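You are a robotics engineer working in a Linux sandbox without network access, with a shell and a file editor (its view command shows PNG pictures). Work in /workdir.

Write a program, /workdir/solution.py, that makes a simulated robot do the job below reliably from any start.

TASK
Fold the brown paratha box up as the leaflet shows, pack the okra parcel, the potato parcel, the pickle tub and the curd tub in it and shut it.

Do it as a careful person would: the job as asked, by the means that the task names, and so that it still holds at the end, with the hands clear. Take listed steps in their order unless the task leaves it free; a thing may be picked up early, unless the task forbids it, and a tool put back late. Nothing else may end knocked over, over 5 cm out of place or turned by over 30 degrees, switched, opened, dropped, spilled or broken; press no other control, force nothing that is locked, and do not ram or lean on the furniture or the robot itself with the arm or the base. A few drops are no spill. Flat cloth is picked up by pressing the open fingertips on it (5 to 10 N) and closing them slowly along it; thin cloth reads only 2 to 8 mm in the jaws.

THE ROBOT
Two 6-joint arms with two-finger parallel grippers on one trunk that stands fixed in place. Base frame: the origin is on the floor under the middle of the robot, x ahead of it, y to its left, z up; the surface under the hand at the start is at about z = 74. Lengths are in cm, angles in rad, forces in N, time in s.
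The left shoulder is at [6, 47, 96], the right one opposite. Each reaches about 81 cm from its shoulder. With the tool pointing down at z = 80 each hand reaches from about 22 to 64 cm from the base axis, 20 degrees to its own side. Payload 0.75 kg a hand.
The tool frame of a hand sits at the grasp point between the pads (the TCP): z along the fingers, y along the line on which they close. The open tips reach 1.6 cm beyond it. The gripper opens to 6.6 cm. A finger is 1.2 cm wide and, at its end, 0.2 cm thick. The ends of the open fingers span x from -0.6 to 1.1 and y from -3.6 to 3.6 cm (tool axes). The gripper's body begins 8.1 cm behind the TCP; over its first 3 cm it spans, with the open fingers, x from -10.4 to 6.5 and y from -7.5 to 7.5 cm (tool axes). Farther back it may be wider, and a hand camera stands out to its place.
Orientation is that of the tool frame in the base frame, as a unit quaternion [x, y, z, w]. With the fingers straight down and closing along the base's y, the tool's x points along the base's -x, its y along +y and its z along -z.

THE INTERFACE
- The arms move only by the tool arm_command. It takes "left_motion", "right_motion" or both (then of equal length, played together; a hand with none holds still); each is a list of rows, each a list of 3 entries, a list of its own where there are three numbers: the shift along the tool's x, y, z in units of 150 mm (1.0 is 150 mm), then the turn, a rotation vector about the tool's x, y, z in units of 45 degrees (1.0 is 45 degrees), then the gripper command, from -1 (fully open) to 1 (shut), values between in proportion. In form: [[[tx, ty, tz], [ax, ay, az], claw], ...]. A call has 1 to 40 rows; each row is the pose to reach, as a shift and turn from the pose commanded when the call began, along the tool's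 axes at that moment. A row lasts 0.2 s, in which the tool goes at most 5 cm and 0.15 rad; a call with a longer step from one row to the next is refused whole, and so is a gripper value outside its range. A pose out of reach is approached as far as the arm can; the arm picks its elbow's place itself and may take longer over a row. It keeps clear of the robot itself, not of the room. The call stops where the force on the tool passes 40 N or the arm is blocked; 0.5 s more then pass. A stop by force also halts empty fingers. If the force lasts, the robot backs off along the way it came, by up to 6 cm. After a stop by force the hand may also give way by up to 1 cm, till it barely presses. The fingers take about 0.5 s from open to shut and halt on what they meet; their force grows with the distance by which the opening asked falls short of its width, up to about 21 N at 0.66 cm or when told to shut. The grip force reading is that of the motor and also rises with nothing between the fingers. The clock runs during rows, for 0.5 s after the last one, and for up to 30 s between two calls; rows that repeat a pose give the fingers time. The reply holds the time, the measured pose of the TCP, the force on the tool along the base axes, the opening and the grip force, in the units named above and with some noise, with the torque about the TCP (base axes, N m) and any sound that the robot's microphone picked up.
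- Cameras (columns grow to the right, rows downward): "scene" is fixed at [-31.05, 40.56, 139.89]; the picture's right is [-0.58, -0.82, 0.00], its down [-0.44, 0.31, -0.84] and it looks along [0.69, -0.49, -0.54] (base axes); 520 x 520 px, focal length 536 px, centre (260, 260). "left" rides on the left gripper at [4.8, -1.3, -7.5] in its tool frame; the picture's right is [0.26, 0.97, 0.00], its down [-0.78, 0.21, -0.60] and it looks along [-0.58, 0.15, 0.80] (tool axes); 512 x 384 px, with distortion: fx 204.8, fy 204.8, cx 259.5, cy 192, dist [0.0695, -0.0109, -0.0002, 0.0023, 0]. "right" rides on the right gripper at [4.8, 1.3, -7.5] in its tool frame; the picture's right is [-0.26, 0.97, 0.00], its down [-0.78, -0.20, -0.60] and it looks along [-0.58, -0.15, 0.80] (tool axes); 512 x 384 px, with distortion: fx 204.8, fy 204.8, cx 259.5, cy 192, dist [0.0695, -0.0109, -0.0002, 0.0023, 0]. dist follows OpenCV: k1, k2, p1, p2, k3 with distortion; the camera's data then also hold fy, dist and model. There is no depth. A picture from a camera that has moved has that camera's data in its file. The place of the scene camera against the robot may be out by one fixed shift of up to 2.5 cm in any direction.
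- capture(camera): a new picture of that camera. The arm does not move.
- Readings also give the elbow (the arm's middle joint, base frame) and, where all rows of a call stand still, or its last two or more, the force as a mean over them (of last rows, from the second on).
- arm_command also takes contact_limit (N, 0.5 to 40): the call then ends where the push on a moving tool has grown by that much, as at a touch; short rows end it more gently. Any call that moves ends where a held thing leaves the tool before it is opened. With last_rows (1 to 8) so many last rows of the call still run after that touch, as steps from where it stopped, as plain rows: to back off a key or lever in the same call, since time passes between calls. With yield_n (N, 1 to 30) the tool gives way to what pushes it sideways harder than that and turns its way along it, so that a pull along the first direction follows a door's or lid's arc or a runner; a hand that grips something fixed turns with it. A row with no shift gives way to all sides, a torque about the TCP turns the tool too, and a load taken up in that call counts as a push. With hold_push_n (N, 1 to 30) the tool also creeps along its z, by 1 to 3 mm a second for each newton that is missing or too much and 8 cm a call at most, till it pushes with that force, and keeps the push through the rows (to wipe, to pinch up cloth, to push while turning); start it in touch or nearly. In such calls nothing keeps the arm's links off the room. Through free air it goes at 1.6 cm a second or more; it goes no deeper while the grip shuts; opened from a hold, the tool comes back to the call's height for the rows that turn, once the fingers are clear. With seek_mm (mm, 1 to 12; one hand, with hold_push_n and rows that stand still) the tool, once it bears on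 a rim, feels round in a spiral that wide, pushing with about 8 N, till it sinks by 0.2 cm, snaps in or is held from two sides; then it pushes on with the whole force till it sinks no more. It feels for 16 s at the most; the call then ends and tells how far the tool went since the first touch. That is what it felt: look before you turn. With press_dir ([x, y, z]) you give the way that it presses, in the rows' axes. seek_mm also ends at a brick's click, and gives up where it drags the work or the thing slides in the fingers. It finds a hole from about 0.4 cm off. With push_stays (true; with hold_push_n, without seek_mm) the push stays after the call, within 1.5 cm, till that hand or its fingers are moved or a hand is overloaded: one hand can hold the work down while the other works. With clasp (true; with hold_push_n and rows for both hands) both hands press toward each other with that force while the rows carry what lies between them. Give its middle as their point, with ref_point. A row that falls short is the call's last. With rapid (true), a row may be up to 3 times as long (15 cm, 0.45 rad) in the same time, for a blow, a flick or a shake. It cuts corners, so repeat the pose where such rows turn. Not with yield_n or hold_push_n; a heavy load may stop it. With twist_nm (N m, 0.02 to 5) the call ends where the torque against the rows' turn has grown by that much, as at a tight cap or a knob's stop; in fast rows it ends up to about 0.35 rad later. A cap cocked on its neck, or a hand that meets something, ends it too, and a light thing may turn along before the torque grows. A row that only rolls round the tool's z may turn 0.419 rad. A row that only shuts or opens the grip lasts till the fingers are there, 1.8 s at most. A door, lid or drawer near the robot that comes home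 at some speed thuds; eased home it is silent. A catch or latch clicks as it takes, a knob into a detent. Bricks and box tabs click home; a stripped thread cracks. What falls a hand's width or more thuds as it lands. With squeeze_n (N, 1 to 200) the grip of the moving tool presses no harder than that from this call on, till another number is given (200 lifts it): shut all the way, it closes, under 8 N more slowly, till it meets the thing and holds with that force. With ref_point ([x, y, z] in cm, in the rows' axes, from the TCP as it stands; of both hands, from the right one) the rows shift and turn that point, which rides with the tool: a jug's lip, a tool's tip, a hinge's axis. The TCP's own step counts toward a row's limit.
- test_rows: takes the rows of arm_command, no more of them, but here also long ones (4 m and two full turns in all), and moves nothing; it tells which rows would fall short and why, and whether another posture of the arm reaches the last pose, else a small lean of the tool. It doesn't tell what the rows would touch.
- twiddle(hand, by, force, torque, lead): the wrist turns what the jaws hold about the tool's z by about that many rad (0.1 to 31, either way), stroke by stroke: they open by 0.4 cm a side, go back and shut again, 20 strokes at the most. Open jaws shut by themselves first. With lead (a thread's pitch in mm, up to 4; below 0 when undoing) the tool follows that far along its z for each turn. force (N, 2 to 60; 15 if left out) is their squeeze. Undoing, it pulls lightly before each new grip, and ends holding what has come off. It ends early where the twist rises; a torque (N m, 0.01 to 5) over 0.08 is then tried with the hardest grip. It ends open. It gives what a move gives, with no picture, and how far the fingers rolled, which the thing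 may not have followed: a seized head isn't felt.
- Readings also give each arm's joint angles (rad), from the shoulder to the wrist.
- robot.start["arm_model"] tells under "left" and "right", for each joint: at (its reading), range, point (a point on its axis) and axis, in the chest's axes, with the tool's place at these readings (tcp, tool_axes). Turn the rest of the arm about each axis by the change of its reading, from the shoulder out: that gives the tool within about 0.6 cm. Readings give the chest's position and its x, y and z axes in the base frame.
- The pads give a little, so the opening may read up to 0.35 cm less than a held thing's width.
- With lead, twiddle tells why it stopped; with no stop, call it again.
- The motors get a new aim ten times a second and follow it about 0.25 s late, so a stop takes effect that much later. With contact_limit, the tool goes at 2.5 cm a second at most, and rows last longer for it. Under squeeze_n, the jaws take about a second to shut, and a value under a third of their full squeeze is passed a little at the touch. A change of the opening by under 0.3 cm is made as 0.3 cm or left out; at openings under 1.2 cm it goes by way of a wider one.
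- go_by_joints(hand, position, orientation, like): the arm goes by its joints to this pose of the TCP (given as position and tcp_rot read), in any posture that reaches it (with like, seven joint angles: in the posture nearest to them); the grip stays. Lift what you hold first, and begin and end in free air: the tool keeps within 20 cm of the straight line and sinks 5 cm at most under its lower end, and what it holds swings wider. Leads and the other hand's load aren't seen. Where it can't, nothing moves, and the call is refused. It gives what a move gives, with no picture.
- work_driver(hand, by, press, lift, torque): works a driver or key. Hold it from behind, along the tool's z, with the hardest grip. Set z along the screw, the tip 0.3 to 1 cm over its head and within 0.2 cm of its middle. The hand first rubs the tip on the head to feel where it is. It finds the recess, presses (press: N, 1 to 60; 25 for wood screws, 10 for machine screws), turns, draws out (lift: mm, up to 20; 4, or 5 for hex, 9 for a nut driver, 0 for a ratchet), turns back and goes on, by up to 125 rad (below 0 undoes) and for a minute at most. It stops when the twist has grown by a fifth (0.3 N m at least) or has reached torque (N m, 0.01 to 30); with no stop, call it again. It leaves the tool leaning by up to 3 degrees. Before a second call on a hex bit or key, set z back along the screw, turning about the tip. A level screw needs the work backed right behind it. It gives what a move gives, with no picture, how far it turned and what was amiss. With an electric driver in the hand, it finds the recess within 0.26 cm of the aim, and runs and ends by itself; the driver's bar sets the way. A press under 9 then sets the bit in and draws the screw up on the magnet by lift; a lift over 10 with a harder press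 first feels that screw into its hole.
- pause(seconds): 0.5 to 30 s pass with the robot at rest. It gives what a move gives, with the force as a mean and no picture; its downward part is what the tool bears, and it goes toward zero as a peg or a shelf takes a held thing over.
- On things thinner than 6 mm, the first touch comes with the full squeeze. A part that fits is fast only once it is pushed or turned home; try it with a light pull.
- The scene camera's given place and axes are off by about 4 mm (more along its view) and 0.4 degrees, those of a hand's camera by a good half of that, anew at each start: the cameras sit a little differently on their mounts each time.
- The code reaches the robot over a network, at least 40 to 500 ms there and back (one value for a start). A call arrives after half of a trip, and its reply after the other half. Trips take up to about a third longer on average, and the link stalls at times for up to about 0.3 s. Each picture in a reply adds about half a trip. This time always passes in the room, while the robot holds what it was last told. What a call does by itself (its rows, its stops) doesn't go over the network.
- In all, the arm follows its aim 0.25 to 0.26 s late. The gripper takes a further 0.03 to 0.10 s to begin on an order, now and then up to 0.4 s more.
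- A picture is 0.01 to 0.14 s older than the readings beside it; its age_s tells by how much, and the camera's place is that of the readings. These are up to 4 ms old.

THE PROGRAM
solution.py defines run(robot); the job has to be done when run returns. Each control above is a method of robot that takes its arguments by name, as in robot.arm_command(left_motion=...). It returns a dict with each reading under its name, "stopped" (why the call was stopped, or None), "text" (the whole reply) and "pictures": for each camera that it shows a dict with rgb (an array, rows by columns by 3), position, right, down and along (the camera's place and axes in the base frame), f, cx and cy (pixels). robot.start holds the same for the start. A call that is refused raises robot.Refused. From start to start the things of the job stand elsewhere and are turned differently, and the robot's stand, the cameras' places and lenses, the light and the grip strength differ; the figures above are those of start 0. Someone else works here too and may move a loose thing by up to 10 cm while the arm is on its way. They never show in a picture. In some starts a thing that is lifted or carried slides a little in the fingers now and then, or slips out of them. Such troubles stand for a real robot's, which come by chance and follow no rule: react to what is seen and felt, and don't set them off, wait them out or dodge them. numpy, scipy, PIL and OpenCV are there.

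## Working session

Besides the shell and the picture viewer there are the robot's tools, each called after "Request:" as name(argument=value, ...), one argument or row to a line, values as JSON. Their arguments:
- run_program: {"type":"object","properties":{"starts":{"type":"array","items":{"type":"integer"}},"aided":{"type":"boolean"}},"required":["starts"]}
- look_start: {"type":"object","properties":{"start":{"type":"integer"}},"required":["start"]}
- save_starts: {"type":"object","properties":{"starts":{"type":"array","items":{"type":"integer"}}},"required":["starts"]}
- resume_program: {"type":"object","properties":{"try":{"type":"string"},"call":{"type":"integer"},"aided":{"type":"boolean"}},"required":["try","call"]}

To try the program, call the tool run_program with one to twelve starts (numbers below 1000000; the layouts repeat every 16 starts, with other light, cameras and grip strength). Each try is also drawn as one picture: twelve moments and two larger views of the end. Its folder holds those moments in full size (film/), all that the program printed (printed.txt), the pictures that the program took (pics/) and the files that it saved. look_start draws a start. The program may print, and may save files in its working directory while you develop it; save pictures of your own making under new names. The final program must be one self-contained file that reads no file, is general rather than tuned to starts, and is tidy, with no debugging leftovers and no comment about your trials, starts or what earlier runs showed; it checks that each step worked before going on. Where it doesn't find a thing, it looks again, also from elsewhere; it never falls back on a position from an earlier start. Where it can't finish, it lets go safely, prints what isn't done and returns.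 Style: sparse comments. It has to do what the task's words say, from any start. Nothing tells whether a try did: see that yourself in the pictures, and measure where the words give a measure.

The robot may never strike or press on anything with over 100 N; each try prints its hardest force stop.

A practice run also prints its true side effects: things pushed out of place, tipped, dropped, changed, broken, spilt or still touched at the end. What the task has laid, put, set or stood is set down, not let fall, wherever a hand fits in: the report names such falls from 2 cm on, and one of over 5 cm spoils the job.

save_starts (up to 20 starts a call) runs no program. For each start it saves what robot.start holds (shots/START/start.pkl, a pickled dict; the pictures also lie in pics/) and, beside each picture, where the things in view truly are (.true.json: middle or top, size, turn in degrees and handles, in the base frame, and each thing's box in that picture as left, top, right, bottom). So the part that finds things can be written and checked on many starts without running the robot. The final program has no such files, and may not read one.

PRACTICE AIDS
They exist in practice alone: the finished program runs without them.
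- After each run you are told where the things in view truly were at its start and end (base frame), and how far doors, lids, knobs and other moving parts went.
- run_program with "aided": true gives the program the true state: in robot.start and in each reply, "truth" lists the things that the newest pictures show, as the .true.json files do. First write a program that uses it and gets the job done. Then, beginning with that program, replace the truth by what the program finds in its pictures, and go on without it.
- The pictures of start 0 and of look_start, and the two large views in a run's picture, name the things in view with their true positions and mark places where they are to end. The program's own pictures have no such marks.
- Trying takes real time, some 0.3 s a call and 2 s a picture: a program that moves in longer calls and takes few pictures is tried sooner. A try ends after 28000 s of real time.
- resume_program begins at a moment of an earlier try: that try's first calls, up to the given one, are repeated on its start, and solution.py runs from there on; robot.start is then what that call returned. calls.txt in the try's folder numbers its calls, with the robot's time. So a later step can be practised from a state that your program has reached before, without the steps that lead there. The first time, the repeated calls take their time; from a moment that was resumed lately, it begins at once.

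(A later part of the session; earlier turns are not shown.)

```bash
cd /workdir; sed -n 1600,2139p solution.py
```

```text
    title, tries = "raise the back wall", 2
    options = list(itertools.product((-25, -12, -35), (0, 12, -12)))
    shapes = [{"back wall": 10}, {"back wall": 90}]
    unsure = {"back wall": (0, 60), "lid": (-30, 30), "lid flap": (40, 100)}

    def cost(self, option):
        return super().cost(option) + abs(option[1]) / 25

    @staticmethod
    def swung(card, skew, angle, gap=0, up=0.0, pull=-0.15):
        flap = (24.5 + pull) * polar(angle) + (2.4 + up) * polar(min(angle + 63, 135))
        return Crease(card, (0, -9.95), (0, -1), 1, skew).pose(0, *flap, min(angle - 27, 45), gap)

    def reaching(self, card, skew):
        return [self.swung(card, skew, angle) for angle in range(0, 104, 17)]

    def done(self):
        return lid_end(self.card)[1] > 2.2

    def work(self, skew):
        card = self.card
        first = math.degrees(math.atan2(*lid_end(card)[::-1]))
        self.shop.fly("right", *self.swung(card, skew, first, 3, 9, 0))
        self.go(self.swung(card, skew, first, 3, 0, 0), step=2)
        self.rig.grip("right", 0, squeeze_n=200)
        self.move(*(self.swung(card, skew, angle) for angle in np.linspace(first, 103, 21)))
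        self.move(*(self.swung(card, skew, angle) for angle in range(95, 29, -5)))
        self.rig.grip("right", 3)
        card["back wall"], card["lid"] = 20, -2
        self.move(self.swung(card, skew, 30, 3, 6))


def on_lid(wall, lid, distance, off=0.0):
    """A place on the lid's outside, as seen along the back wall's lower crease."""
    return 5.28 * polar(wall) + distance * polar(wall + lid) + off * polar(wall + lid - 90) + (0, 0.1)


def lid_end(card):
    return on_lid(card["back wall"], card["lid"], 19.22)


class Top:
    """A picture cast onto a level plane, in square cells."""

    def __init__(self, view, middle, half, cell):
        self.cell = cell
        self.points = np.mgrid[-half:half:cell, -half:half:cell, 0:1].transpose(1, 2, 3, 0)[:, :, 0] + middle
        pixels = view.project(self.points)
        self.light, self.red, self.yellow = (view.sample(image, pixels) for image in view.colours)
        rays = self.points - view.p
        self.seen = view.sample(view.open, pixels) * (np.hypot(rays[..., 0], rays[..., 1]) < -1.4 * rays[..., 2])
        self.grey = self.tinted(-0.17, -0.24, 0.16) * np.clip(4 * (self.light + 0.1), 0, 1)

    def tinted(self, red, yellow, within):
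        return self.seen * np.clip(2 - 1.5 * np.hypot(self.red - red, self.yellow - yellow) / within, 0, 1)

    def stencil(self, heading):
        """Distances from the middle along and across a heading."""
        x, y = np.mgrid[-int(3 / self.cell):int(3 / self.cell) + 1, -int(3 / self.cell):int(3 / self.cell) + 1] * self.cell
        return np.abs(x * math.cos(heading) + y * math.sin(heading)), np.abs(y * math.cos(heading) - x * math.sin(heading))

    def within(self, margin):
        return np.clip(0.5 + margin / self.cell, 0, 1)

    def mean(self, image, weights):
        return cv2.filter2D(np.float32(image), -1, np.float32(weights / weights.sum()), borderType=cv2.BORDER_CONSTANT)


class Item:
    """A thing to pack. Its place is x, y, the height of its foot and the heading of the label on its top."""

    def __init__(self, name, slot):
        self.name, self.slot, self.place, self.score = name, slot, None, 0

    def outline(self, places, *margins):
        """Points that cover the thing at each of these places."""
        grid = np.mgrid[-1:2, -1:1.1:0.5, 0:1].reshape(3, -1).T * vec(*np.add(self.HALF, self.RADIUS) + margins, 0)
        return places[:, None, :3] + grid @ rot_z(-places[:, 3])

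    def apart(self, points):
        """How far points lie outside the thing, as seen from above."""
        local = np.abs((points[..., :2] - self.place[:2]) @ rot_z(self.place[3])[:2, :2]) - self.HALF
        return np.linalg.norm(np.maximum(local, 0), axis=-1) + np.minimum(local.max(-1), 0) - self.RADIUS

    def match(self, view, middle, half, cell, headings):
        top = Top(view, middle, half, cell)
        features = self.features(top)
        scores = np.array([self.likeness(top, *features, *top.stencil(heading)) for heading in headings])
        k, i, j = np.unravel_index(scores.argmax(), scores.shape)
        return scores[k, i, j], top.points[i, j], headings[k]

    def spot(self, view, near, reach):
        """The score and the place of the best match round a place whose height the thing has."""
        _, middle, heading = self.match(view, near[:3] + self.HEIGHT * UP, reach + 3, 0.25, np.radians(np.arange(0, 180, 15)))
        score, middle, heading = self.match(view, middle, 3.5, 0.1, heading + np.radians(np.arange(-10, 11, 2)))
        return score, vec(*middle[:2], near[2], heading)


class Parcel(Item):
    HALF, RADIUS, WIDTH, HEIGHT, TURNS = (2.2, 6.25), 0, 4.4, 2.4, np.radians([0, 180])

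    def __init__(self, name, slot, tint):
        super().__init__(name, slot)
        self.tint = tint

    def features(self, top):
        return top.tinted(*self.tint, 0.45), top.grey

    @staticmethod
    def likeness(top, label, foil, u, v):
        inside = top.within(np.minimum(1.6 - u, 1.12 - v))
        rim = top.within(np.minimum(1.95 - u, 1.6 - v)) - inside
        return (top.mean(label, inside) - top.mean(label, rim)) * np.minimum(2 * top.mean(foil, (u < 1.6) * (v > 1.6) * (v < 2.5)), 1)


class Tub(Item):
    HALF, RADIUS, WIDTH, HEIGHT, TURNS = (0, 0), 2.5, 5.0, 2.8, np.radians(np.arange(0, 360, 30))


class Pickle(Tub):
    @staticmethod
    def features(top):
        return [top.seen * np.clip(3 * (top.red - top.yellow - 0.3), 0, 1), top.seen]

    @staticmethod
    def likeness(top, red, seen, u, v):
        label = top.within(np.minimum(1.9 - u, 0.65 - v))
        return top.mean(red, top.within(2.45 - np.hypot(u, v)) - label) * top.mean(seen - red, label)


class Curd(Tub):
    def features(self, top):
        paper = cv2.morphologyEx(top.light, cv2.MORPH_CLOSE, np.ones((2 * int(0.5 / top.cell) + 1,) * 2))
        white = top.tinted(-0.17, -0.24, 0.16) * np.clip(5 * (paper - 0.2), 0, 1)
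        ink = np.clip((paper - top.light - 0.03) / 0.12, 0, 1)
        gx, gy = np.gradient(top.light, top.cell)
        outline = np.zeros_like(ink)
        for x, y in map(polar, range(0, 360, 15)):
            step = cv2.dilate(np.float32(np.clip(np.abs(x * gx + y * gy) / (np.hypot(gx, gy) + 0.03), 0, 1) ** 4), np.ones((2, 2)))
            outline += np.roll(step, np.round(-self.RADIUS / top.cell * vec(x, y)).astype(int), (0, 1)) / 24
        return white * ink, white * (1 - ink), np.minimum(outline / 0.5, 1)

    @staticmethod
    def likeness(top, ink, white, outline, u, v):
        text = top.within(np.minimum(1.85 - u, 0.6 - v))
        lid = top.within(2.4 - np.hypot(u, v)) - text
        return 1.3 * top.mean(ink, text) * top.mean(white, lid) ** 2 * outline


def order():
    return [Parcel("okra parcel", (0, -5.8, 90), (-0.82, 0.34)), Parcel("potato parcel", (0, 0.05, 90), (0.44, 0.5)),
            Pickle("pickle tub", (3.7, 5.5, 0)), Curd("curd tub", (-3.7, 5.5, 0))]


class Shut(Work):
    """Lifts the lid over from behind, then spans it with the open fingers, which bend its flap in behind the front wall."""

    title, tries = "shut the lid with its flaps inside", 5
    options = [(0,), (12,), (24,), (-12,)]
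    shapes = [{}, {"back wall": 90, "lid": 20}, {"front wall": 0}]  # the last stands for the box sliding forward
    SWING = [(25, 10, 16), (45, 14, 14), (65, 16, 11), (80, 18, 9), (90, 20, 8), (90, 35, 9), (90, 50, 12), (90, 62, 14.5)]
    LOOKOUTS = (7, 25, 19), (-10, 24, 22)
    LOOSE, SPRUNG = {"back wall": (0, 96), "lid": (15, 99), "lid flap": (0, 99)}, (25, 38)

    @staticmethod
    def hinge(card, skew):
        return Crease(card, (0, -9.95), (0, -1), 1, skew)

    @staticmethod
    def spanning(k, lid, lean, gap, off=0.15):
        return k.pose(1, *on_lid(90, lid, 14.52, off), lean, gap)

    def tucking(self, k, lid, flap):
        along, down = vec(4.8, 0.2) + 3.2 * polar(flap)
        return self.spanning(k, lid, math.degrees(math.atan2(down, along)) + lid - 90, math.hypot(along, down))

    def lifting(self, k, wall, lid, flap):
        """The way of the shut fingers down behind the lid, in under it and up with it."""
        swing = [station for station in self.SWING if sum(station[:2]) > min(wall + lid + 5, 135)]
        under, end = on_lid(wall, lid, swing[0][2], 3), on_lid(wall, lid, 19.22)
        if wall + lid < 30:
            under = vec(21, np.clip(end[1] - 1.2, 0.5, 1.5))
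        behind = max(under[0], end[0], end[0] + 4.5 * polar(wall + lid + flap)[0]) + 2.2
        entry = [k.pose(0, *place, -50, 0) for place in ((behind, max(16, under[1])), (behind, max(2.5, under[1])), under)]
        return entry, [k.pose(1, *on_lid(w, l, d, 0.15), -50 + 0.6 * max(0, w + l - 125), 0) for w, l, d in swing]

    def poses(self, card, skew):
        k, slid = self.hinge(card, skew), self.hinge(card.posed(card.place + card.towards(0, 3)), skew)
        entry, swing = self.lifting(k, 18, 0, 60)
        look = Crease(card, (-5, -4), (0, -1), 1).pose(0, 0, 18, 0, 0)
        ways = [look] + entry + swing[::2] + [self.spanning(slid, 62, -34, FULL_GAP), self.tucking(slid, 81, 100), self.spanning(slid, 90, 0, 3)]
        return [("right", p, R) for p, R, _ in ways]

    def observe(self, lowest, *guesses):
        """Has the left hand look at the lid from two places in front of the box; tells if it was made out."""
        card, shop, was = self.card, self.shop, self.card.state
        for wall, lid in guesses:
            card.state = was.copy()
            card["back wall"], card["lid"] = wall, lid
            shop.touched(dict(self.LOOSE, **{"back wall": (lowest, 96)}))
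            for place in self.LOOKOUTS:
                shop.fly("left", *shop.vantage("left", card.at(0, 3, 3), card.at(*place)))
                share = shop.track("left")
            if share >= shop.SEEN:
                break
        self.rig.park("left", shop.over)
        return share >= shop.SEEN

    def done(self):
        return self.card["back wall"] + self.card["lid"] > 173 and self.card["lid flap"] > 60

    def do(self, skew):
        card, shop = self.card, self.shop
        k = self.hinge(card, skew)
        entry, swing = self.lifting(k, card["back wall"], card["lid"], card["lid flap"])
        shop.fly("right", *entry[0])
        self.go(*entry[1:], squeeze_n=200, within=0.3)
        try:
            self.move(*swing, step=1.5)
            self.move(*(self.spanning(k, 62, -34, gap) for gap in (0, 3, FULL_GAP)))
            card.state[:2] += card.towards(0, 2)[:2]
            if not self.observe(84, (90, 52)):
                raise Balked
            self.tuck(self.hinge(card, skew))
        except Balked:
            card["back wall"], card["lid"] = self.SPRUNG
            shop.touched(self.LOOSE)
            raise

    def tuck(self, k):
        self.go(*(self.spanning(k, lid, lean, FULL_GAP) for lid, lean in ((62, -34), (66, -10), (70, 5))), step=0.8)
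        for stations in (((70, 75), (70, 90), (70, 105), (70, 113)), ((75, 113), (80, 113)), ((81, 100),)):
            self.move(*(self.tucking(k, *station) for station in stations), step=0.3)
        self.move(*(self.spanning(k, *station) for station in ((82, 12, 5.6), (82, -8, 5.6), (85, -5, 3), (90, 0, 3))), step=0.6)
        self.move(*[self.spanning(k, 90, 0, 3)] * 2, push=-8 * UP)
        self.card["lid flap"] = 86
        self.move(self.spanning(k, 90, 0, 3, 2), step=1)
        self.move(self.spanning(k, 90, 0, 3, 14))

    def check(self, option):
        return self.observe(0, (90, 90), self.SPRUNG) and self.done()


Carry = collections.namedtuple("Carry", "item hand grasp source target")


class Pack(Shut):
    """Carries the things into the box; what one hand cannot bring there is first set down between the hands."""

    title = "pack the box"
    GRASPS = list(itertools.product((0, 12, 24, -12), (0, 5, -5)))
    HAULS = list(itertools.product((0, 12, -12), (10, 13, 16, 19, 22, -10, -13, -16, -19, -22)))
    SPOTS = np.mgrid[24:53:2.0, -22:23:2.0].reshape(2, -1).T
    SEARCH = [(45, 14), (42, -6), (42, 32), (58, 8), (36, -26), (30, 10)]

    def __init__(self, shop, items):
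        super().__init__(shop)
        self.items, self.overview, self.misses = items, None, collections.Counter()

    def liking(self, places):
        return super().liking(places) + np.minimum(-31 - places[:, 1], 0) / 4

    def slot(self, item, card):
        x, y, heading = item.slot
        return vec(*card.at(x, y, 0.2), card.heading + math.radians(heading))

    def poses(self, card, skew):
        return super().poses(card, skew) + [("right", *self.hold(self.slot(item, card), skew, 0)) for item in self.items[:2]]

    def packed(self, item):
        if item.place is None:
            return False
        off = item.place - self.slot(item, self.card)
        return np.abs(off[:2] @ rot_z(self.card.heading)[:2, :2]).max() < 1.1 and (isinstance(item, Tub) or abs(math.sin(off[3])) < 0.2)

    def check(self, option):
        return all(map(self.packed, self.items))

    @staticmethod
    def hold(places, skew, tilt):
        """The pose of a hand that holds a thing at this place, with the fingers leaning sideways and along their closing line."""
        R = rot_z(places[..., 3] - math.pi / 2) @ rot_about(0, math.radians(tilt)) @ DOWN @ rot_y(math.radians(skew))
        return places[..., :3] + (1.1 + 0.012 * abs(tilt)) * UP - R @ vec(0.3, 0, 1.55), R

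    def in_box(self, points):
        """How far points lie inside the walls of the box."""
        return 9.45 - np.abs((points[..., :2] - self.card.centre[:2]) @ rot_z(self.card.heading)[:2, :2]).max(-1)

    def free(self, item, points):
        """How far points are from the other things and the walls of the box."""
        others = [other.apart(points) for other in self.items if other is not item and other.place is not None]
        return np.minimum.reduce(others + [np.abs(self.in_box(points))])

    def spare(self, hand, places, grasp):
        p, R = self.hold(places, *grasp)
        return np.minimum(self.rig.arms[hand].slack(p, R), self.rig.arms[hand].slack(p + 7 * UP, R))

    def ease(self, hand, item, places):
        """For each grasp and place: the merit of the best way round to hold the thing, and the place turned that way."""
        turned = places[:, None] + item.TURNS[:, None] * (0, 0, 0, 1)
        tips = np.array([(x * (item.WIDTH / 2 + 0.7), y * 0.7, 0) for x in (1, -1) for y in (1, -1)])
        room = self.free(item, turned[..., None, :3] + tips @ rot_z(-turned[..., 3])).min(-1) + 0.5
        merit = []
        for skew, tilt in self.GRASPS:
            slack = np.minimum(self.spare(hand, turned, (skew, tilt)), np.minimum(room, 1))
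            spin = np.abs(self.rig.arms[hand].joints_for(*self.hold(turned, skew, tilt))[0][..., 5])
            cost = 0.1 * spin + abs(skew) / 120 + abs(tilt) / 6 + 0.25 * self.misses[item, hand, (skew, tilt)]
            merit.append(slack - 1 + 4 * np.minimum(slack - 0.2, 0) - cost)
        return np.max(merit, -1), turned[np.arange(len(places)), np.argmax(merit, -1)]

    def leg(self, hand, item, sources, targets):
        """The merits of carries from a place to places, or from places to a place, and a function that gives one of them."""
        (take, sources), (put, targets) = self.ease(hand, item, sources), self.ease(hand, item, targets)
        merit, grasp = (take + put).max(0), (take + put).argmax(0)
        return merit, lambda k: Carry(item, hand, self.GRASPS[grasp[k]], *(ends[grasp[k], k % ends.shape[1]] for ends in (sources, targets)))

    def spots(self, item):
        """Places on the bare table where a thing can be set down."""
        headings = np.radians(np.arange(0, 180, 30) if isinstance(item, Parcel) else [0])
        places = np.array([(x, y, TABLE, heading) for x, y in self.SPOTS for heading in headings])
        points, room, view = item.outline(places, 1.5, 0.7), self.shop.room, self.overview
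        pixels = view.project(points)
        covered = (view.sample(view.clear, pixels) - view.sample(view.bare, pixels)).mean(1)
        slack = np.minimum.reduce([room.clearance(points), points[..., 0].min(1) - room.edge, self.free(item, points).min(1) - 1,
                                   -2 - self.in_box(points).max(1), 2 - 6 * covered])
        return places[slack > 0], np.minimum(slack[slack > 0], 1.5) / 2

    def carry(self, item, aside=False):
        """The next carry of a thing on its way into the box; with `aside`, one that ends on the table."""
        here, slot = item.place[None], self.slot(item, self.card)[None]
        merit, carry = max((self.leg(hand, item, here, slot) for hand in HANDS), key=lambda leg: leg[0][0])
        best, way = -np.inf if aside else merit[0], carry(0)
        spots, liking = self.spots(item) if best < -2 else ([], [])
        if len(spots):
            onward = np.maximum(*(self.leg(hand, item, spots, slot)[0] for hand in HANDS)) + liking - 1
            for hand in HANDS:
                merit, carry = self.leg(hand, item, here, spots)
                if (merit + onward).max() > best:
                    best, way = (merit + onward).max(), carry((merit + onward).argmax())
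        if best < -25:
            raise Trouble("the hands do not reach the " + item.name)
        return way

    def haul(self, item):
        """For a thing that only leaning fingers reach: a slide along their closing line, till they can stand upright."""
        ways = []
        for hand, turn, (skew, tilt) in itertools.product(HANDS, item.TURNS, self.HAULS):
            source = item.place + (0, 0, 0, turn)
            targets = source - np.sign(tilt) * np.arange(1.5, 12, 0.25)[:, None] * vec(*polar(math.degrees(source[3])), 0, 0)
            near, slack = self.spare(hand, targets, (skew, 0)) > 0.6, self.spare(hand, source, (skew, tilt))
            if near.any() and slack > -0.2:
                cost = abs(tilt) / 10 + abs(skew) / 120 + near.argmax() / 40 + 0.25 * self.misses[item, hand, (skew, tilt)]
                ways.append((cost - 3 * min(slack, 0.2), Carry(item, hand, (skew, tilt), source, targets[near.argmax()])))
        if not ways:
            raise Trouble("the hands do not reach the " + item.name)
        return min(ways, key=lambda way: way[0])[1]

    def route(self, item):
        """What to move next for the sake of a thing: the thing itself, or another that bars its way."""
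        turned = item.place + item.TURNS[:, None] * (0, 0, 0, 1)
        if max(self.spare(hand, turned, grasp).max() for hand in HANDS for grasp in self.GRASPS) > 0:
            return self.carry(item)
        way = self.haul(item)
        track = item.outline(np.linspace(way.source, way.target, 6), 0.6, 0)
        barring = [other for other in self.items if other is not item and other.place is not None and other.apart(track).min() < 0]
        return self.carry(barring[0], aside=True) if barring else way

    def foot(self, point):
        return TABLE + (0.2 if self.in_box(point) > 0 else 0.4 if self.shop.room.clearance(point[None] * (1, 1, 0) + TABLE * UP) < -1 else 0)

    def sight(self, item, view, near, reach):
        """Looks for a thing round a place, but not where another one has shown more plainly; tells if it is there."""
        score, place = item.spot(view, vec(*near[:2], self.foot(near[:3])), reach)
        if score > 0.55:
            score, place = item.spot(view, vec(*place[:2], self.foot(place[:3])), 0.5)
        rivals = [other.score for other in self.items if other is not item and other.place is not None and other.apart(place) < 1.5]
        if score <= max(rivals + [0.55]):
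            return False
        item.score, item.place = score, place
        return True

    def find(self, item):
        """Looks for a thing round where it was last seen, then all over the table."""
        shop = self.shop
        for x, y in ([] if item.place is None else [item.place[:2]]) + self.SEARCH + [self.card.centre[:2]]:
            hand, target = HANDS[int(y < -12)], vec(x, y, TABLE + 2)
            self.rig.park(partner(hand), shop.over)
            shop.fly(hand, *shop.vantage(hand, target, target + (-10, 5 if hand == "left" else -5, 22)))
            self.overview = shop.eyes.view(hand)
            found = [other for other in self.items if (other is item or not self.packed(other)) and self.sight(other, self.overview, target, 27)]
            if item in found:
                return
        raise Trouble("the %s was not found" % item.name)

    def fetch(self, item, hand, grasp, source, target):
        """Hovers over a thing, and moves it if it is where the hand expects it."""
        rig, shop = self.rig, self.shop
        (p, R), gap = self.hold(source, *grasp), 6.2 - 0.035 * abs(grasp[1])
        rig.park(partner(hand), shop.over)
        shop.fly(hand, p + 8 * UP, R, gap)
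        seen = self.sight(item, shop.eyes.view(hand), source, 12)
        turn = wrap(2 * (item.place[3] - source[3])) / 2 if isinstance(item, Parcel) else 0
        if seen and (np.linalg.norm(item.place[:2] - source[:2]) > 1.3 or abs(turn) > 0.15):
            return
        self.misses[item, hand, grasp] += 1
        if not seen:
            return self.find(item)
        source = vec(*item.place[:3], source[3] + turn)
        p, R = self.hold(source, *grasp)
        self.go((p + 3 * UP, R), hand=hand)
        self.move((p, R), hand=hand, step=1.0)
        if rig.pose(hand)[0][2] > p[2] + 0.7:
            raise Balked
        rig.grip(hand, 0, squeeze_n=5)
        rig.grip(hand, 0)
        if grasp in self.HAULS:
            stations = zip(np.linspace(source, target, 7)[1:], np.linspace(grasp[1], 0, 7)[1:])
            arrived = rig.go(hand, *(self.hold(place, grasp[0], tilt) for place, tilt in stations), step=0.6, within=0.3)
        elif not (arrived := self.bring(hand, item, *self.hold(target, *grasp))):
            self.bring(hand, item, p, R)
        p, R = rig.goal(hand)
        rig.grip(hand, min(rig.gap(hand) + 1.0, FULL_GAP))
        self.move((p + 3 * UP, R), (p + 8 * UP, R, gap), hand=hand)
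        item.place = target if arrived else vec(*p[:2], *item.place[2:])
        view = shop.eyes.view(hand)
        self.recheck(view)
        if not (arrived and self.sight(item, view, target, 6)):
            self.find(item)

    def recheck(self, view):
        """Takes a proper look at the box if a picture suggests that it has moved."""
        card = self.card.posed()
        seen = len(card.outline_in(view, card.state)[0]) > 120 and card.track([view], {}) > 0.7
        if seen and np.abs((card.place - self.card.place) * (1, 1, 12)).max() > 1:
            self.shop.touched()
            self.shop.look_from(*self.poses(self.card, 0)[0])

    def holds(self, hand, item):
        return item.WIDTH - 0.9 < self.rig.gap(hand) < item.WIDTH + 0.7

    def bring(self, hand, item, p, R):
        """Lifts the held thing no higher than need be and sets it down at a pose; tells if nothing went amiss."""
        rig = self.rig
        p0, R0 = rig.goal(hand)
        height = p[2] + (7.5 if self.in_box(np.linspace(p0, p, 12)).max() > -8 else 4.9)
        return (self.holds(hand, item) and rig.go(hand, (vec(*p0[:2], height), R0), within=0.3, carrying=True)
                and self.holds(hand, item) and rig.fly(hand, p + 4 * UP, R, 0, height, carrying=True)
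                and rig.go(hand, (p + 3.1 * UP, R), carrying=True) and self.holds(hand, item)
                and rig.move(hand, (p + 0.05 * UP, R), step=0.8, carrying=True))

    def do(self, skew):
        for item in self.items:
            for _ in range(12):
                if item.place is None:
                    self.find(item)
                if self.packed(item):
                    break
                way = self.route(item)
                try:
                    self.fetch(*way)
                except Balked:
                    self.shop.withdraw(1.2)
                    self.find(way.item)
            else:
                raise Trouble("could not pack the " + item.name)


class Job:
    def __init__(self, robot):
        self.rig = Rig(robot)
        self.eyes = Eyes(self.rig)
        self.shop = None
        self.steps = [self.survey, self.sides, self.ears, self.inner_wall, self.front_wall, self.roll, self.lid_flaps,
                      self.back_ears, self.back_wall, self.pack, self.shut]

    def survey(self):
        views = self.eyes.calibrate()
        self.shop = Shop(self.rig, self.eyes, Room(views, self.eyes.card))

    def easiest_first(self, works):
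        shop = self.shop
        while works:
            here = shop.card.place[None]
            work = max(works, key=lambda w: shop.rate(w, here)[2][0] + 3 * min(shop.room_for(w.shapes, here)[0], 0))
            shop.carry_out(work)
            works.remove(work)

    def sides(self):
        self.easiest_first([Fold(self.shop, name + " side", (9.6 * s, 0), (s, 0), s, 5.19, 171, 87, (2, -2, -5, 5))
                            for name, s in (("left", 1), ("right", -1))])

    def ears(self):
        self.easiest_first([Ear(self.shop, sx, sy) for sx in (-1, 1) for sy in (1, -1)])

    def inner_wall(self):
        self.shop.carry_out(Fold(self.shop, "inner wall", (0, 15.375), (0, 1), -1, 5.315, 152, 65, (-2, 0, 2)))

    def front_wall(self):
        self.shop.carry_out(FrontWall(self.shop))

    def roll(self):
        self.shop.carry_out(Roll(self.shop))

    def lid_flaps(self):
        works = [Fold(self.shop, name + " lid wing", (9.24 * s, -26.5), (s, 0), s, 4.52, 174, 88, (0, 2, -2))
                 for name, s in (("left", 1), ("right", -1))]
        self.easiest_first(works + [Fold(self.shop, "lid flap", (0, -34.45), (0, -1), 1, 4.49, 120, 55, (0, 2, -2))])

    def back_ears(self):
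        self.shop.carry_out(BackEars(self.shop))

    def back_wall(self):
        try:
            self.shop.carry_out(BackWall(self.shop))
        except Trouble:
            self.back_ears()
            self.shop.carry_out(BackWall(self.shop))

    def pack(self):
        self.shop.carry_out(Pack(self.shop, order()))

    def shut(self):
        self.shop.carry_out(Shut(self.shop))
        for hand in HANDS:
            self.rig.park(hand, self.shop.over)


def run(robot):
    job = Job(robot)
    for number, step in enumerate(job.steps):
        try:
            step()
        except (Trouble, Balked, robot.Refused) as trouble:
            print("Stopped:", str(trouble) or "a hand was held up on its way")
            print("Not done:", ", ".join(step.__name__.replace("_", " ") for step in job.steps[number:]))
            if job.shop:
                job.shop.withdraw(1.2 if step == job.pack else FULL_GAP)
            return
    print("The box is folded, packed and shut.")
```

Request:
run_program(
  starts=[212,213,214,215,31337,500003,777778,123457,88888,654324,999991,24685],
  aided=false,
)

```text
start 212: the program ran to its end; ended at 1872 s after 960 calls; force stops 4, the hardest at 45 N; side effects: none; picture: runs/085_start212/film.png
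truly, at the start (base frame, cm): brown paratha box middle [43.6, -25.6, 74.1], turned 175.0 degrees; okra parcel middle [63.8, 14.5, 75.6], turned 148.0 degrees; brown paratha box inside top [43.6, -25.7, 74.2], turned 175.0 degrees; potato parcel middle [58.0, 18.1, 75.6], turned 150.0 degrees; pickle tub middle [57.5, 3.9, 75.8], turned 149.0 degrees; curd tub middle [51.4, 7.7, 75.8], turned 149.0 degrees; brown paratha box right side middle [31.4, -24.5, 74.1], turned to 0.0 degrees (shut 90.0, open 0.0); brown paratha box right front ear middle [32.6, -11.9, 74.1], turned to -0.0 degrees (shut 90.0, open 0.0); brown paratha box front wall middle [44.7, -13.1, 74.1], turned to -0.0 degrees (shut 90.0, open 0.0); brown paratha box wall top middle [45.0, -10.2, 74.1], turned to -0.0 degrees (shut 90.0, open 0.0); brown paratha box inner wall middle [45.2, -7.5, 74.1], turned to -0.0 degrees (shut 90.0, open 0.0); brown paratha box right back ear middle [30.4, -36.9, 74.1], turned to 0.0 degrees (shut 90.0, open 0.0); brown paratha box left side middle [55.8, -26.7, 74.1], turned to 0.0 degrees (shut 90.0, open 0.0); brown paratha box back wall middle [42.5, -38.1, 74.1], turned to -0.0 degrees (shut 90.0, open 0.0); brown paratha box left front ear middle [56.9, -14.1, 74.1], turned to -0.0 degrees (shut 90.0, open 0.0); brown paratha box left back ear middle [54.6, -39.1, 74.1], turned to 0.0 degrees (shut 90.0, open 0.0)
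truly, at the end (base frame, cm): brown paratha box middle [49.7, -23.6, 74.1], turned 156.0 degrees; okra parcel middle [47.2, -29.3, 75.4], turned -114.0 degrees; brown paratha box inside top [49.6, -23.7, 74.2], turned 156.0 degrees; potato parcel middle [49.8, -24.0, 75.4], turned 66.0 degrees; pickle tub middle [54.9, -20.5, 75.6], turned 4.0 degrees; curd tub middle [48.2, -17.3, 75.6], turned 97.0 degrees; brown paratha box left lid wing middle [57.7, -27.6, 81.3], turned to 98.0 degrees (shut 90.0, open 0.0); brown paratha box lid middle [49.0, -25.0, 83.1], turned to 71.0 degrees (shut 90.0, open 0.0); brown paratha box lid flap middle [53.3, -15.4, 88.3], turned to -18.4 degrees (shut 90.0, open 0.0); brown paratha box left side middle [58.4, -27.5, 76.7], turned to 89.6 degrees (shut 90.0, open 0.0); brown paratha box left back ear middle [51.9, -35.3, 76.7], turned to 89.4 degrees (shut 90.0, open 0.0); brown paratha box back wall middle [45.5, -32.9, 76.7], turned to 85.9 degrees (shut 90.0, open 0.0); brown paratha box wall top middle [53.6, -14.7, 79.3], turned to 85.6 degrees (shut 90.0, open 0.0); brown paratha box right lid wing middle [41.3, -20.2, 81.3], turned to 97.1 degrees (shut 90.0, open 0.0); brown paratha box front wall middle [53.7, -14.5, 76.7], turned to 89.5 degrees (shut 90.0, open 0.0); brown paratha box right back ear middle [39.4, -29.7, 76.7], turned to 89.4 degrees (shut 90.0, open 0.0)
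truly, parts that move: brown paratha box right side turns from 90 (shut) to 0 (open) degrees: 0 at the start, 0 to 160 on the way, 89.5 at the end; brown paratha box right front ear turns from 90 (shut) to 0 (open) degrees: -0 at the start, -67.2 to 140.3 on the way, 89.6 at the end; brown paratha box front wall turns from 90 (shut) to 0 (open) degrees: -0 at the start, -0.3 to 90.5 on the way, 89.5 at the end; brown paratha box wall top turns from 90 (shut) to 0 (open) degrees: -0 at the start, -0.3 to 87.6 on the way, 85.6 at the end; brown paratha box inner wall turns from 90 (shut) to 0 (open) degrees: -0 at the start, -0.1 to 150.5 on the way, 93.6 at the end; brown paratha box right back ear turns from 90 (shut) to 0 (open) degrees: 0 at the start, -67.1 to 172 on the way, 89.4 at the end; brown paratha box left side turns from 90 (shut) to 0 (open) degrees: 0 at the start, 0 to 165.7 on the way, 89.6 at the end; brown paratha box back wall turns from 90 (shut) to 0 (open) degrees: -0 at the start, -1.4 to 90.5 on the way, 85.9 at the end
Stopped: could not shut the lid with its flaps inside
Not done: shut

start 213: the program ran to its end; ended at 1581 s after 896 calls; force stops 1, the hardest at 40 N; side effects: none; picture: runs/085_start213/film.png
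truly, at the start (base frame, cm): brown paratha box middle [49.7, -27.2, 74.1], turned -171.0 degrees; okra parcel middle [58.0, 9.8, 75.6], turned 136.0 degrees; brown paratha box inside top [49.8, -27.3, 74.2], turned -171.0 degrees; potato parcel middle [53.0, 14.5, 75.6], turned 138.0 degrees; pickle tub middle [49.8, 0.7, 75.8], turned 137.0 degrees; curd tub middle [44.5, 5.5, 75.8], turned 137.0 degrees; brown paratha box right front ear middle [35.7, -16.7, 74.1], turned to -0.0 degrees (shut 90.0, open 0.0); brown paratha box right side middle [37.7, -29.2, 74.1], turned to 0.0 degrees (shut 90.0, open 0.0); brown paratha box front wall middle [47.7, -14.8, 74.1], turned to -0.0 degrees (shut 90.0, open 0.0); brown paratha box wall top middle [47.3, -12.0, 74.1], turned to -0.0 degrees (shut 90.0, open 0.0); brown paratha box inner wall middle [46.9, -9.2, 74.1], turned to -0.0 degrees (shut 90.0, open 0.0); brown paratha box right back ear middle [39.7, -41.5, 74.1], turned to 0.0 degrees (shut 90.0, open 0.0); brown paratha box left front ear middle [59.8, -12.8, 74.1], turned to -0.0 degrees (shut 90.0, open 0.0); brown paratha box back wall middle [51.7, -39.6, 74.1], turned to -0.0 degrees (shut 90.0, open 0.0); brown paratha box left side middle [61.8, -25.3, 74.1], turned to 0.0 degrees (shut 90.0, open 0.0); order tray middle [52.2, 8.6, 74.6], turned 137.0 degrees
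truly, at the end (base frame, cm): brown paratha box middle [47.6, -24.9, 74.1], turned 156.0 degrees; brown paratha box back wall middle [43.5, -34.1, 76.7], turned to 87.8 degrees (shut 90.0, open 0.0); brown paratha box lid middle [47.3, -25.4, 79.0], turned to 94.0 degrees (shut 90.0, open 0.0); brown paratha box right lid wing middle [39.2, -21.5, 76.9], turned to 96.8 degrees (shut 90.0, open 0.0); brown paratha box right side middle [38.7, -21.0, 76.7], turned to 89.5 degrees (shut 90.0, open 0.0); okra tiffin tier middle [52.3, 62.5, 76.4], turned -90.0 degrees; brown paratha box left side middle [56.4, -28.8, 76.7], turned to 89.6 degrees (shut 90.0, open 0.0)
truly, parts that move: brown paratha box right front ear turns from 90 (shut) to 0 (open) degrees: -0 at the start, -74.9 to 132 on the way, 89.6 at the end; brown paratha box right side turns from 90 (shut) to 0 (open) degrees: 0 at the start, 0 to 163.9 on the way, 89.5 at the end; brown paratha box front wall turns from 90 (shut) to 0 (open) degrees: -0 at the start, -0.5 to 90.5 on the way, 89.5 at the end; brown paratha box wall top turns from 90 (shut) to 0 (open) degrees: -0 at the start, -0.8 to 88.1 on the way, 85.5 at the end; brown paratha box inner wall turns from 90 (shut) to 0 (open) degrees: -0 at the start, -0.1 to 152.6 on the way, 93.7 at the end; brown paratha box right back ear turns from 90 (shut) to 0 (open) degrees: 0 at the start, -80.2 to 172 on the way, 89.5 at the end; brown paratha box left front ear turns from 90 (shut) to 0 (open) degrees: -0 at the start, -78.6 to 133.9 on the way, 89.6 at the end; brown paratha box back wall turns from 90 (shut) to 0 (open) degrees: -0 at the start, -0.9 to 90.5 on the way, 87.8 at the end
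The box is folded, packed and shut.

start 214: the program ran to its end; ended at 1331 s after 868 calls; force stops 0; side effects: none; picture: runs/085_start214/film.png
truly, at the start (base frame, cm): brown paratha box middle [38.6, -13.0, 74.1], turned 173.0 degrees; okra parcel middle [44.7, 30.8, 75.6], turned -138.0 degrees; brown paratha box inside top [38.6, -13.1, 74.2], turned 173.0 degrees; potato parcel middle [39.7, 26.2, 75.6], turned -136.0 degrees; pickle tub middle [53.2, 21.9, 75.8], turned -137.0 degrees; curd tub middle [47.9, 17.0, 75.8], turned -137.0 degrees; brown paratha box front wall middle [40.1, -0.5, 74.1], turned to -0.0 degrees (shut 90.0, open 0.0); brown paratha box right side middle [26.5, -11.6, 74.1], turned to 0.0 degrees (shut 90.0, open 0.0); brown paratha box right front ear middle [28.0, 1.0, 74.1], turned to -0.0 degrees (shut 90.0, open 0.0); brown paratha box wall top middle [40.4, 2.3, 74.1], turned to -0.0 degrees (shut 90.0, open 0.0); brown paratha box inner wall middle [40.8, 5.1, 74.1], turned to -0.0 degrees (shut 90.0, open 0.0); order tray middle [45.5, 25.0, 74.6], turned -137.0 degrees; brown paratha box left side middle [50.7, -14.5, 74.1], turned to 0.0 degrees (shut 90.0, open 0.0); brown paratha box back wall middle [37.1, -25.5, 74.1], turned to -0.0 degrees (shut 90.0, open 0.0); brown paratha box left front ear middle [52.2, -1.9, 74.1], turned to -0.0 degrees (shut 90.0, open 0.0); brown paratha box right back ear middle [25.0, -24.0, 74.1], turned to 0.0 degrees (shut 90.0, open 0.0)
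truly, at the end (base frame, cm): brown paratha box inside top [35.2, -24.1, 74.2], turned -164.0 degrees; brown paratha box right back ear middle [31.3, -35.2, 76.7], turned to 89.6 degrees (shut 90.0, open 0.0); brown paratha box back wall middle [37.9, -33.6, 76.7], turned to 87.8 degrees (shut 90.0, open 0.0); order tray middle [45.5, 25.0, 74.6], turned -137.0 degrees; brown paratha box right lid wing middle [26.6, -26.7, 77.0], turned to 96.8 degrees (shut 90.0, open 0.0); brown paratha box lid middle [35.3, -24.5, 79.1], turned to 93.5 degrees (shut 90.0, open 0.0); brown paratha box right side middle [25.9, -26.6, 76.7], turned to 89.4 degrees (shut 90.0, open 0.0); brown paratha box left side middle [44.4, -21.3, 76.7], turned to 89.4 degrees (shut 90.0, open 0.0); brown paratha box wall top middle [32.5, -14.6, 79.3], turned to 85.3 degrees (shut 90.0, open 0.0)
truly, parts that move: brown paratha box front wall turns from 90 (shut) to 0 (open) degrees: -0 at the start, -2.9 to 90.5 on the way, 89.5 at the end; brown paratha box right side turns from 90 (shut) to 0 (open) degrees: 0 at the start, 0 to 163.7 on the way, 89.4 at the end; brown paratha box right front ear turns from 90 (shut) to 0 (open) degrees: -0 at the start, -74.4 to 136.7 on the way, 89.6 at the end; brown paratha box wall top turns from 90 (shut) to 0 (open) degrees: -0 at the start, -0.1 to 87.7 on the way, 85.3 at the end; brown paratha box inner wall turns from 90 (shut) to 0 (open) degrees: -0 at the start, -0 to 156.8 on the way, 93.8 at the end; brown paratha box left side turns from 90 (shut) to 0 (open) degrees: 0 at the start, 0 to 165.4 on the way, 89.4 at the end; brown paratha box back wall turns from 90 (shut) to 0 (open) degrees: -0 at the start, -1.6 to 87.8 on the way, 87.8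 at the end; brown paratha box left front ear turns from 90 (shut) to 0 (open) degrees: -0 at the start, -77.7 to 129.1 on the way, 89.6 at the end
The box is folded, packed and shut.

start 215: the program ran to its end; ended at 1450 s after 836 calls; force stops 1, the hardest at 40 N; side effects: none; picture: runs/085_start215/film.png
truly, at the start (base frame, cm): brown paratha box middle [33.8, -26.0, 74.1], turned 155.0 degrees; okra parcel middle [48.6, 15.3, 75.6], turned 179.0 degrees; brown paratha box inside top [33.8, -26.1, 74.2], turned 155.0 degrees; potato parcel middle [41.8, 15.3, 75.6], turned -179.0 degrees; pickle tub middle [48.7, 3.0, 75.8], turned 180.0 degrees; curd tub middle [41.5, 3.0, 75.8], turned 180.0 degrees; order tray middle [45.2, 10.5, 74.6], turned 180.0 degrees; brown paratha box front wall middle [39.1, -14.6, 74.1], turned to -0.0 degrees (shut 90.0, open 0.0); brown paratha box wall top middle [40.3, -12.0, 74.1], turned to -0.0 degrees (shut 90.0, open 0.0); brown paratha box inner wall middle [41.5, -9.5, 74.1], turned to -0.0 degrees (shut 90.0, open 0.0); brown paratha box left side middle [44.9, -31.1, 74.1], turned to -0.0 degrees (shut 90.0, open 0.0); brown paratha box right side middle [22.7, -20.9, 74.1], turned to 0.0 degrees (shut 90.0, open 0.0); brown paratha box left front ear middle [50.2, -19.6, 74.1], turned to -0.0 degrees (shut 90.0, open 0.0); brown paratha box right front ear middle [28.1, -9.4, 74.1], turned to -0.0 degrees (shut 90.0, open 0.0); brown paratha box back wall middle [28.6, -37.4, 74.1], turned to -0.0 degrees (shut 90.0, open 0.0); brown paratha box left back ear middle [39.6, -42.4, 74.1], turned to 0.0 degrees (shut 90.0, open 0.0)
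truly, at the end (base frame, cm): brown paratha box inside top [33.7, -22.4, 74.2], turned -160.0 degrees; brown paratha box right back ear middle [30.5, -33.8, 76.7], turned to 89.6 degrees (shut 90.0, open 0.0); brown paratha box back wall middle [37.0, -31.7, 76.7], turned to 87.8 degrees (shut 90.0, open 0.0); brown paratha box right lid wing middle [25.2, -25.5, 77.1], turned to 95.8 degrees (shut 90.0, open 0.0); brown paratha box right side middle [24.6, -25.5, 76.7], turned to 89.3 degrees (shut 90.0, open 0.0); brown paratha box lid middle [33.8, -22.8, 79.2], turned to 92.9 degrees (shut 90.0, open 0.0); okra tiffin tier middle [42.3, 62.5, 76.4], turned -90.0 degrees; order tray middle [45.2, 10.5, 74.6], turned 180.0 degrees; tiffin lid middle [54.6, 60.5, 75.3], turned -90.0 degrees; brown paratha box left side middle [42.7, -19.0, 76.7], turned to 89.8 degrees (shut 90.0, open 0.0)
truly, parts that move: brown paratha box front wall turns from 90 (shut) to 0 (open) degrees: -0 at the start, -2.1 to 90.5 on the way, 89.5 at the end; brown paratha box wall top turns from 90 (shut) to 0 (open) degrees: -0 at the start, -0.3 to 87.6 on the way, 85.6 at the end; brown paratha box inner wall turns from 90 (shut) to 0 (open) degrees: -0 at the start, -0.1 to 149.4 on the way, 93.6 at the end; brown paratha box left side turns from 90 (shut) to 0 (open) degrees: -0 at the start, -0 to 154.7 on the way, 89.8 at the end; brown paratha box right side turns from 90 (shut) to 0 (open) degrees: 0 at the start, 0 to 161.7 on the way, 89.3 at the end; brown paratha box left front ear turns from 90 (shut) to 0 (open) degrees: -0 at the start, -46.3 to 130.6 on the way, 89.6 at the end; brown paratha box right front ear turns from 90 (shut) to 0 (open) degrees: -0 at the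 start, -71.6 to 124.5 on the way, 89.6 at the end; brown paratha box back wall turns from 90 (shut) to 0 (open) degrees: -0 at the start, -0.4 to 90.5 on the way, 87.8 at the end
The box is folded, packed and shut.

start 31337: the program ran to its end; ended at 1409 s after 870 calls; force stops 0; side effects: none; picture: runs/085_start31337/film.png
truly, at the start (base frame, cm): brown paratha box middle [27.0, -28.3, 74.1], turned 167.0 degrees; okra parcel middle [51.3, 7.6, 75.6], turned 110.0 degrees; brown paratha box inside top [27.0, -28.4, 74.2], turned 167.0 degrees; potato parcel middle [48.8, 13.9, 75.6], turned 112.0 degrees; pickle tub middle [39.9, 2.9, 75.8], turned 111.0 degrees; curd tub middle [37.3, 9.6, 75.8], turned 111.0 degrees; brown paratha box left front ear middle [41.8, -18.8, 74.1], turned to -0.0 degrees (shut 90.0, open 0.0); brown paratha box front wall middle [29.9, -16.1, 74.1], turned to -0.0 degrees (shut 90.0, open 0.0); brown paratha box left side middle [38.9, -31.1, 74.1], turned to 0.0 degrees (shut 90.0, open 0.0); brown paratha box wall top middle [30.6, -13.3, 74.1], turned to -0.0 degrees (shut 90.0, open 0.0); order tray middle [45.6, 9.0, 74.6], turned 111.0 degrees; brown paratha box inner wall middle [31.2, -10.6, 74.1], turned to -0.0 degrees (shut 90.0, open 0.0); brown paratha box right front ear middle [18.1, -13.1, 74.1], turned to -0.0 degrees (shut 90.0, open 0.0); brown paratha box left back ear middle [35.9, -43.3, 74.1], turned to 0.0 degrees (shut 90.0, open 0.0); brown paratha box back wall middle [24.1, -40.5, 74.1], turned to -0.0 degrees (shut 90.0, open 0.0); leaflet middle [64.8, -31.6, 87.3], turned -88.0 degrees
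truly, at the end (base frame, cm): brown paratha box middle [32.9, -20.8, 74.1], turned -159.0 degrees; brown paratha box inside top [33.0, -20.9, 74.2], turned -159.0 degrees; brown paratha box right back ear middle [29.9, -32.4, 76.7], turned to 89.6 degrees (shut 90.0, open 0.0); brown paratha box back wall middle [36.5, -30.3, 76.7], turned to 87.8 degrees (shut 90.0, open 0.0); brown paratha box right lid wing middle [24.5, -24.2, 77.0], turned to 94.3 degrees (shut 90.0, open 0.0); brown paratha box right side middle [23.9, -24.2, 76.7], turned to 89.4 degrees (shut 90.0, open 0.0); brown paratha box lid middle [33.1, -21.4, 79.1], turned to 93.3 degrees (shut 90.0, open 0.0); brown paratha box left lid wing middle [41.4, -17.9, 77.0], turned to 96.6 degrees (shut 90.0, open 0.0); order tray middle [45.6, 9.0, 74.6], turned 111.0 degrees; leaflet middle [64.8, -31.6, 87.3], turned -88.0 degrees; brown paratha box left side middle [41.9, -17.5, 76.7], turned to 89.6 degrees (shut 90.0, open 0.0)
truly, parts that move: brown paratha box left front ear turns from 90 (shut) to 0 (open) degrees: -0 at the start, -79.7 to 129.2 on the way, 89.6 at the end; brown paratha box front wall turns from 90 (shut) to 0 (open) degrees: -0 at the start, -1 to 90.5 on the way, 89.5 at the end; brown paratha box left side turns from 90 (shut) to 0 (open) degrees: 0 at the start, 0 to 165.1 on the way, 89.6 at the end; brown paratha box wall top turns from 90 (shut) to 0 (open) degrees: -0 at the start, -0.4 to 88.1 on the way, 86.5 at the end; brown paratha box inner wall turns from 90 (shut) to 0 (open) degrees: -0 at the start, -0.1 to 142.8 on the way, 92.7 at the end; brown paratha box right front ear turns from 90 (shut) to 0 (open) degrees: -0 at the start, -74.9 to 129.2 on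 the way, 89.6 at the end; brown paratha box left back ear turns from 90 (shut) to 0 (open) degrees: 0 at the start, -82 to 172 on the way, 89.5 at the end; brown paratha box back wall turns from 90 (shut) to 0 (open) degrees: -0 at the start, -1.1 to 90.5 on the way, 87.8 at the end
The box is folded, packed and shut.

start 500003: the program ran to its end; ended at 1373 s after 851 calls; force stops 1, the hardest at 40 N; side effects: none; picture: runs/085_start500003/film.png
truly, at the start (base frame, cm): brown paratha box middle [36.3, -29.7, 74.1], turned -166.0 degrees; okra parcel middle [37.1, 1.5, 75.6], turned 24.0 degrees; brown paratha box inside top [36.4, -29.8, 74.2], turned -166.0 degrees; potato parcel middle [43.2, 4.3, 75.6], turned 26.0 degrees; pickle tub middle [31.7, 12.6, 75.8], turned 25.0 degrees; curd tub middle [38.3, 15.6, 75.8], turned 25.0 degrees; brown paratha box front wall middle [33.4, -17.4, 74.1], turned to -0.0 degrees (shut 90.0, open 0.0); brown paratha box left side middle [48.2, -26.8, 74.1], turned to 0.0 degrees (shut 90.0, open 0.0); brown paratha box left front ear middle [45.2, -14.5, 74.1], turned to -0.0 degrees (shut 90.0, open 0.0); brown paratha box wall top middle [32.7, -14.7, 74.1], turned to -0.0 degrees (shut 90.0, open 0.0); order tray middle [38.1, 7.3, 74.6], turned 25.0 degrees; brown paratha box inner wall middle [32.1, -12.0, 74.1], turned to 0.0 degrees (shut 90.0, open 0.0); brown paratha box right side middle [24.5, -32.5, 74.1], turned to 0.0 degrees (shut 90.0, open 0.0); brown paratha box back wall middle [39.3, -41.9, 74.1], turned to -0.0 degrees (shut 90.0, open 0.0); brown paratha box right front ear middle [21.5, -20.2, 74.1], turned to -0.0 degrees (shut 90.0, open 0.0); brown paratha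 box left back ear middle [51.1, -39.0, 74.1], turned to 0.0 degrees (shut 90.0, open 0.0)
truly, at the end (base frame, cm): brown paratha box inside top [30.6, -22.2, 74.2], turned -157.0 degrees; brown paratha box back wall middle [34.4, -31.4, 76.7], turned to 87.8 degrees (shut 90.0, open 0.0); brown paratha box right lid wing middle [22.4, -25.8, 77.1], turned to 98.8 degrees (shut 90.0, open 0.0); brown paratha box lid middle [30.7, -22.6, 79.1], turned to 93.1 degrees (shut 90.0, open 0.0); okra tiffin tier middle [37.3, 62.5, 76.4], turned -90.0 degrees; brown paratha box right side middle [21.7, -25.9, 76.7], turned to 89.3 degrees (shut 90.0, open 0.0); tiffin lid middle [49.6, 60.5, 75.3], turned -90.0 degrees; brown paratha box left side middle [39.4, -18.4, 76.7], turned to 89.3 degrees (shut 90.0, open 0.0); order tray middle [38.1, 7.3, 74.6], turned 25.0 degrees; leaflet middle [65.5, -32.9, 87.3], turned -85.0 degrees; tiffin handle middle [59.6, 58.5, 76.4], turned -90.0 degrees; brown paratha box wall top middle [26.7, -13.1, 79.3], turned to 86.2 degrees (shut 90.0, open 0.0)
truly, parts that move: brown paratha box front wall turns from 90 (shut) to 0 (open) degrees: -0 at the start, -2.9 to 90.5 on the way, 89.5 at the end; brown paratha box left side turns from 90 (shut) to 0 (open) degrees: 0 at the start, 0 to 166.3 on the way, 89.3 at the end; brown paratha box left front ear turns from 90 (shut) to 0 (open) degrees: -0 at the start, -78.7 to 129.3 on the way, 89.6 at the end; brown paratha box wall top turns from 90 (shut) to 0 (open) degrees: -0 at the start, -1.7 to 87.8 on the way, 86.2 at the end; brown paratha box inner wall turns from 90 (shut) to 0 (open) degrees: 0 at the start, -0.1 to 150 on the way, 92.9 at the end; brown paratha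 box right side turns from 90 (shut) to 0 (open) degrees: 0 at the start, 0 to 161.8 on the way, 89.3 at the end; brown paratha box back wall turns from 90 (shut) to 0 (open) degrees: -0 at the start, -1.2 to 90.5 on the way, 87.8 at the end; brown paratha box right front ear turns from 90 (shut) to 0 (open) degrees: -0 at the start, -71.8 to 135.2 on the way, 89.6 at the end
The box is folded, packed and shut.

start 777778: the program ran to its end; ended at 1527 s after 878 calls; force stops 6, the hardest at 57 N; side effects: none; picture: runs/085_start777778/film.png
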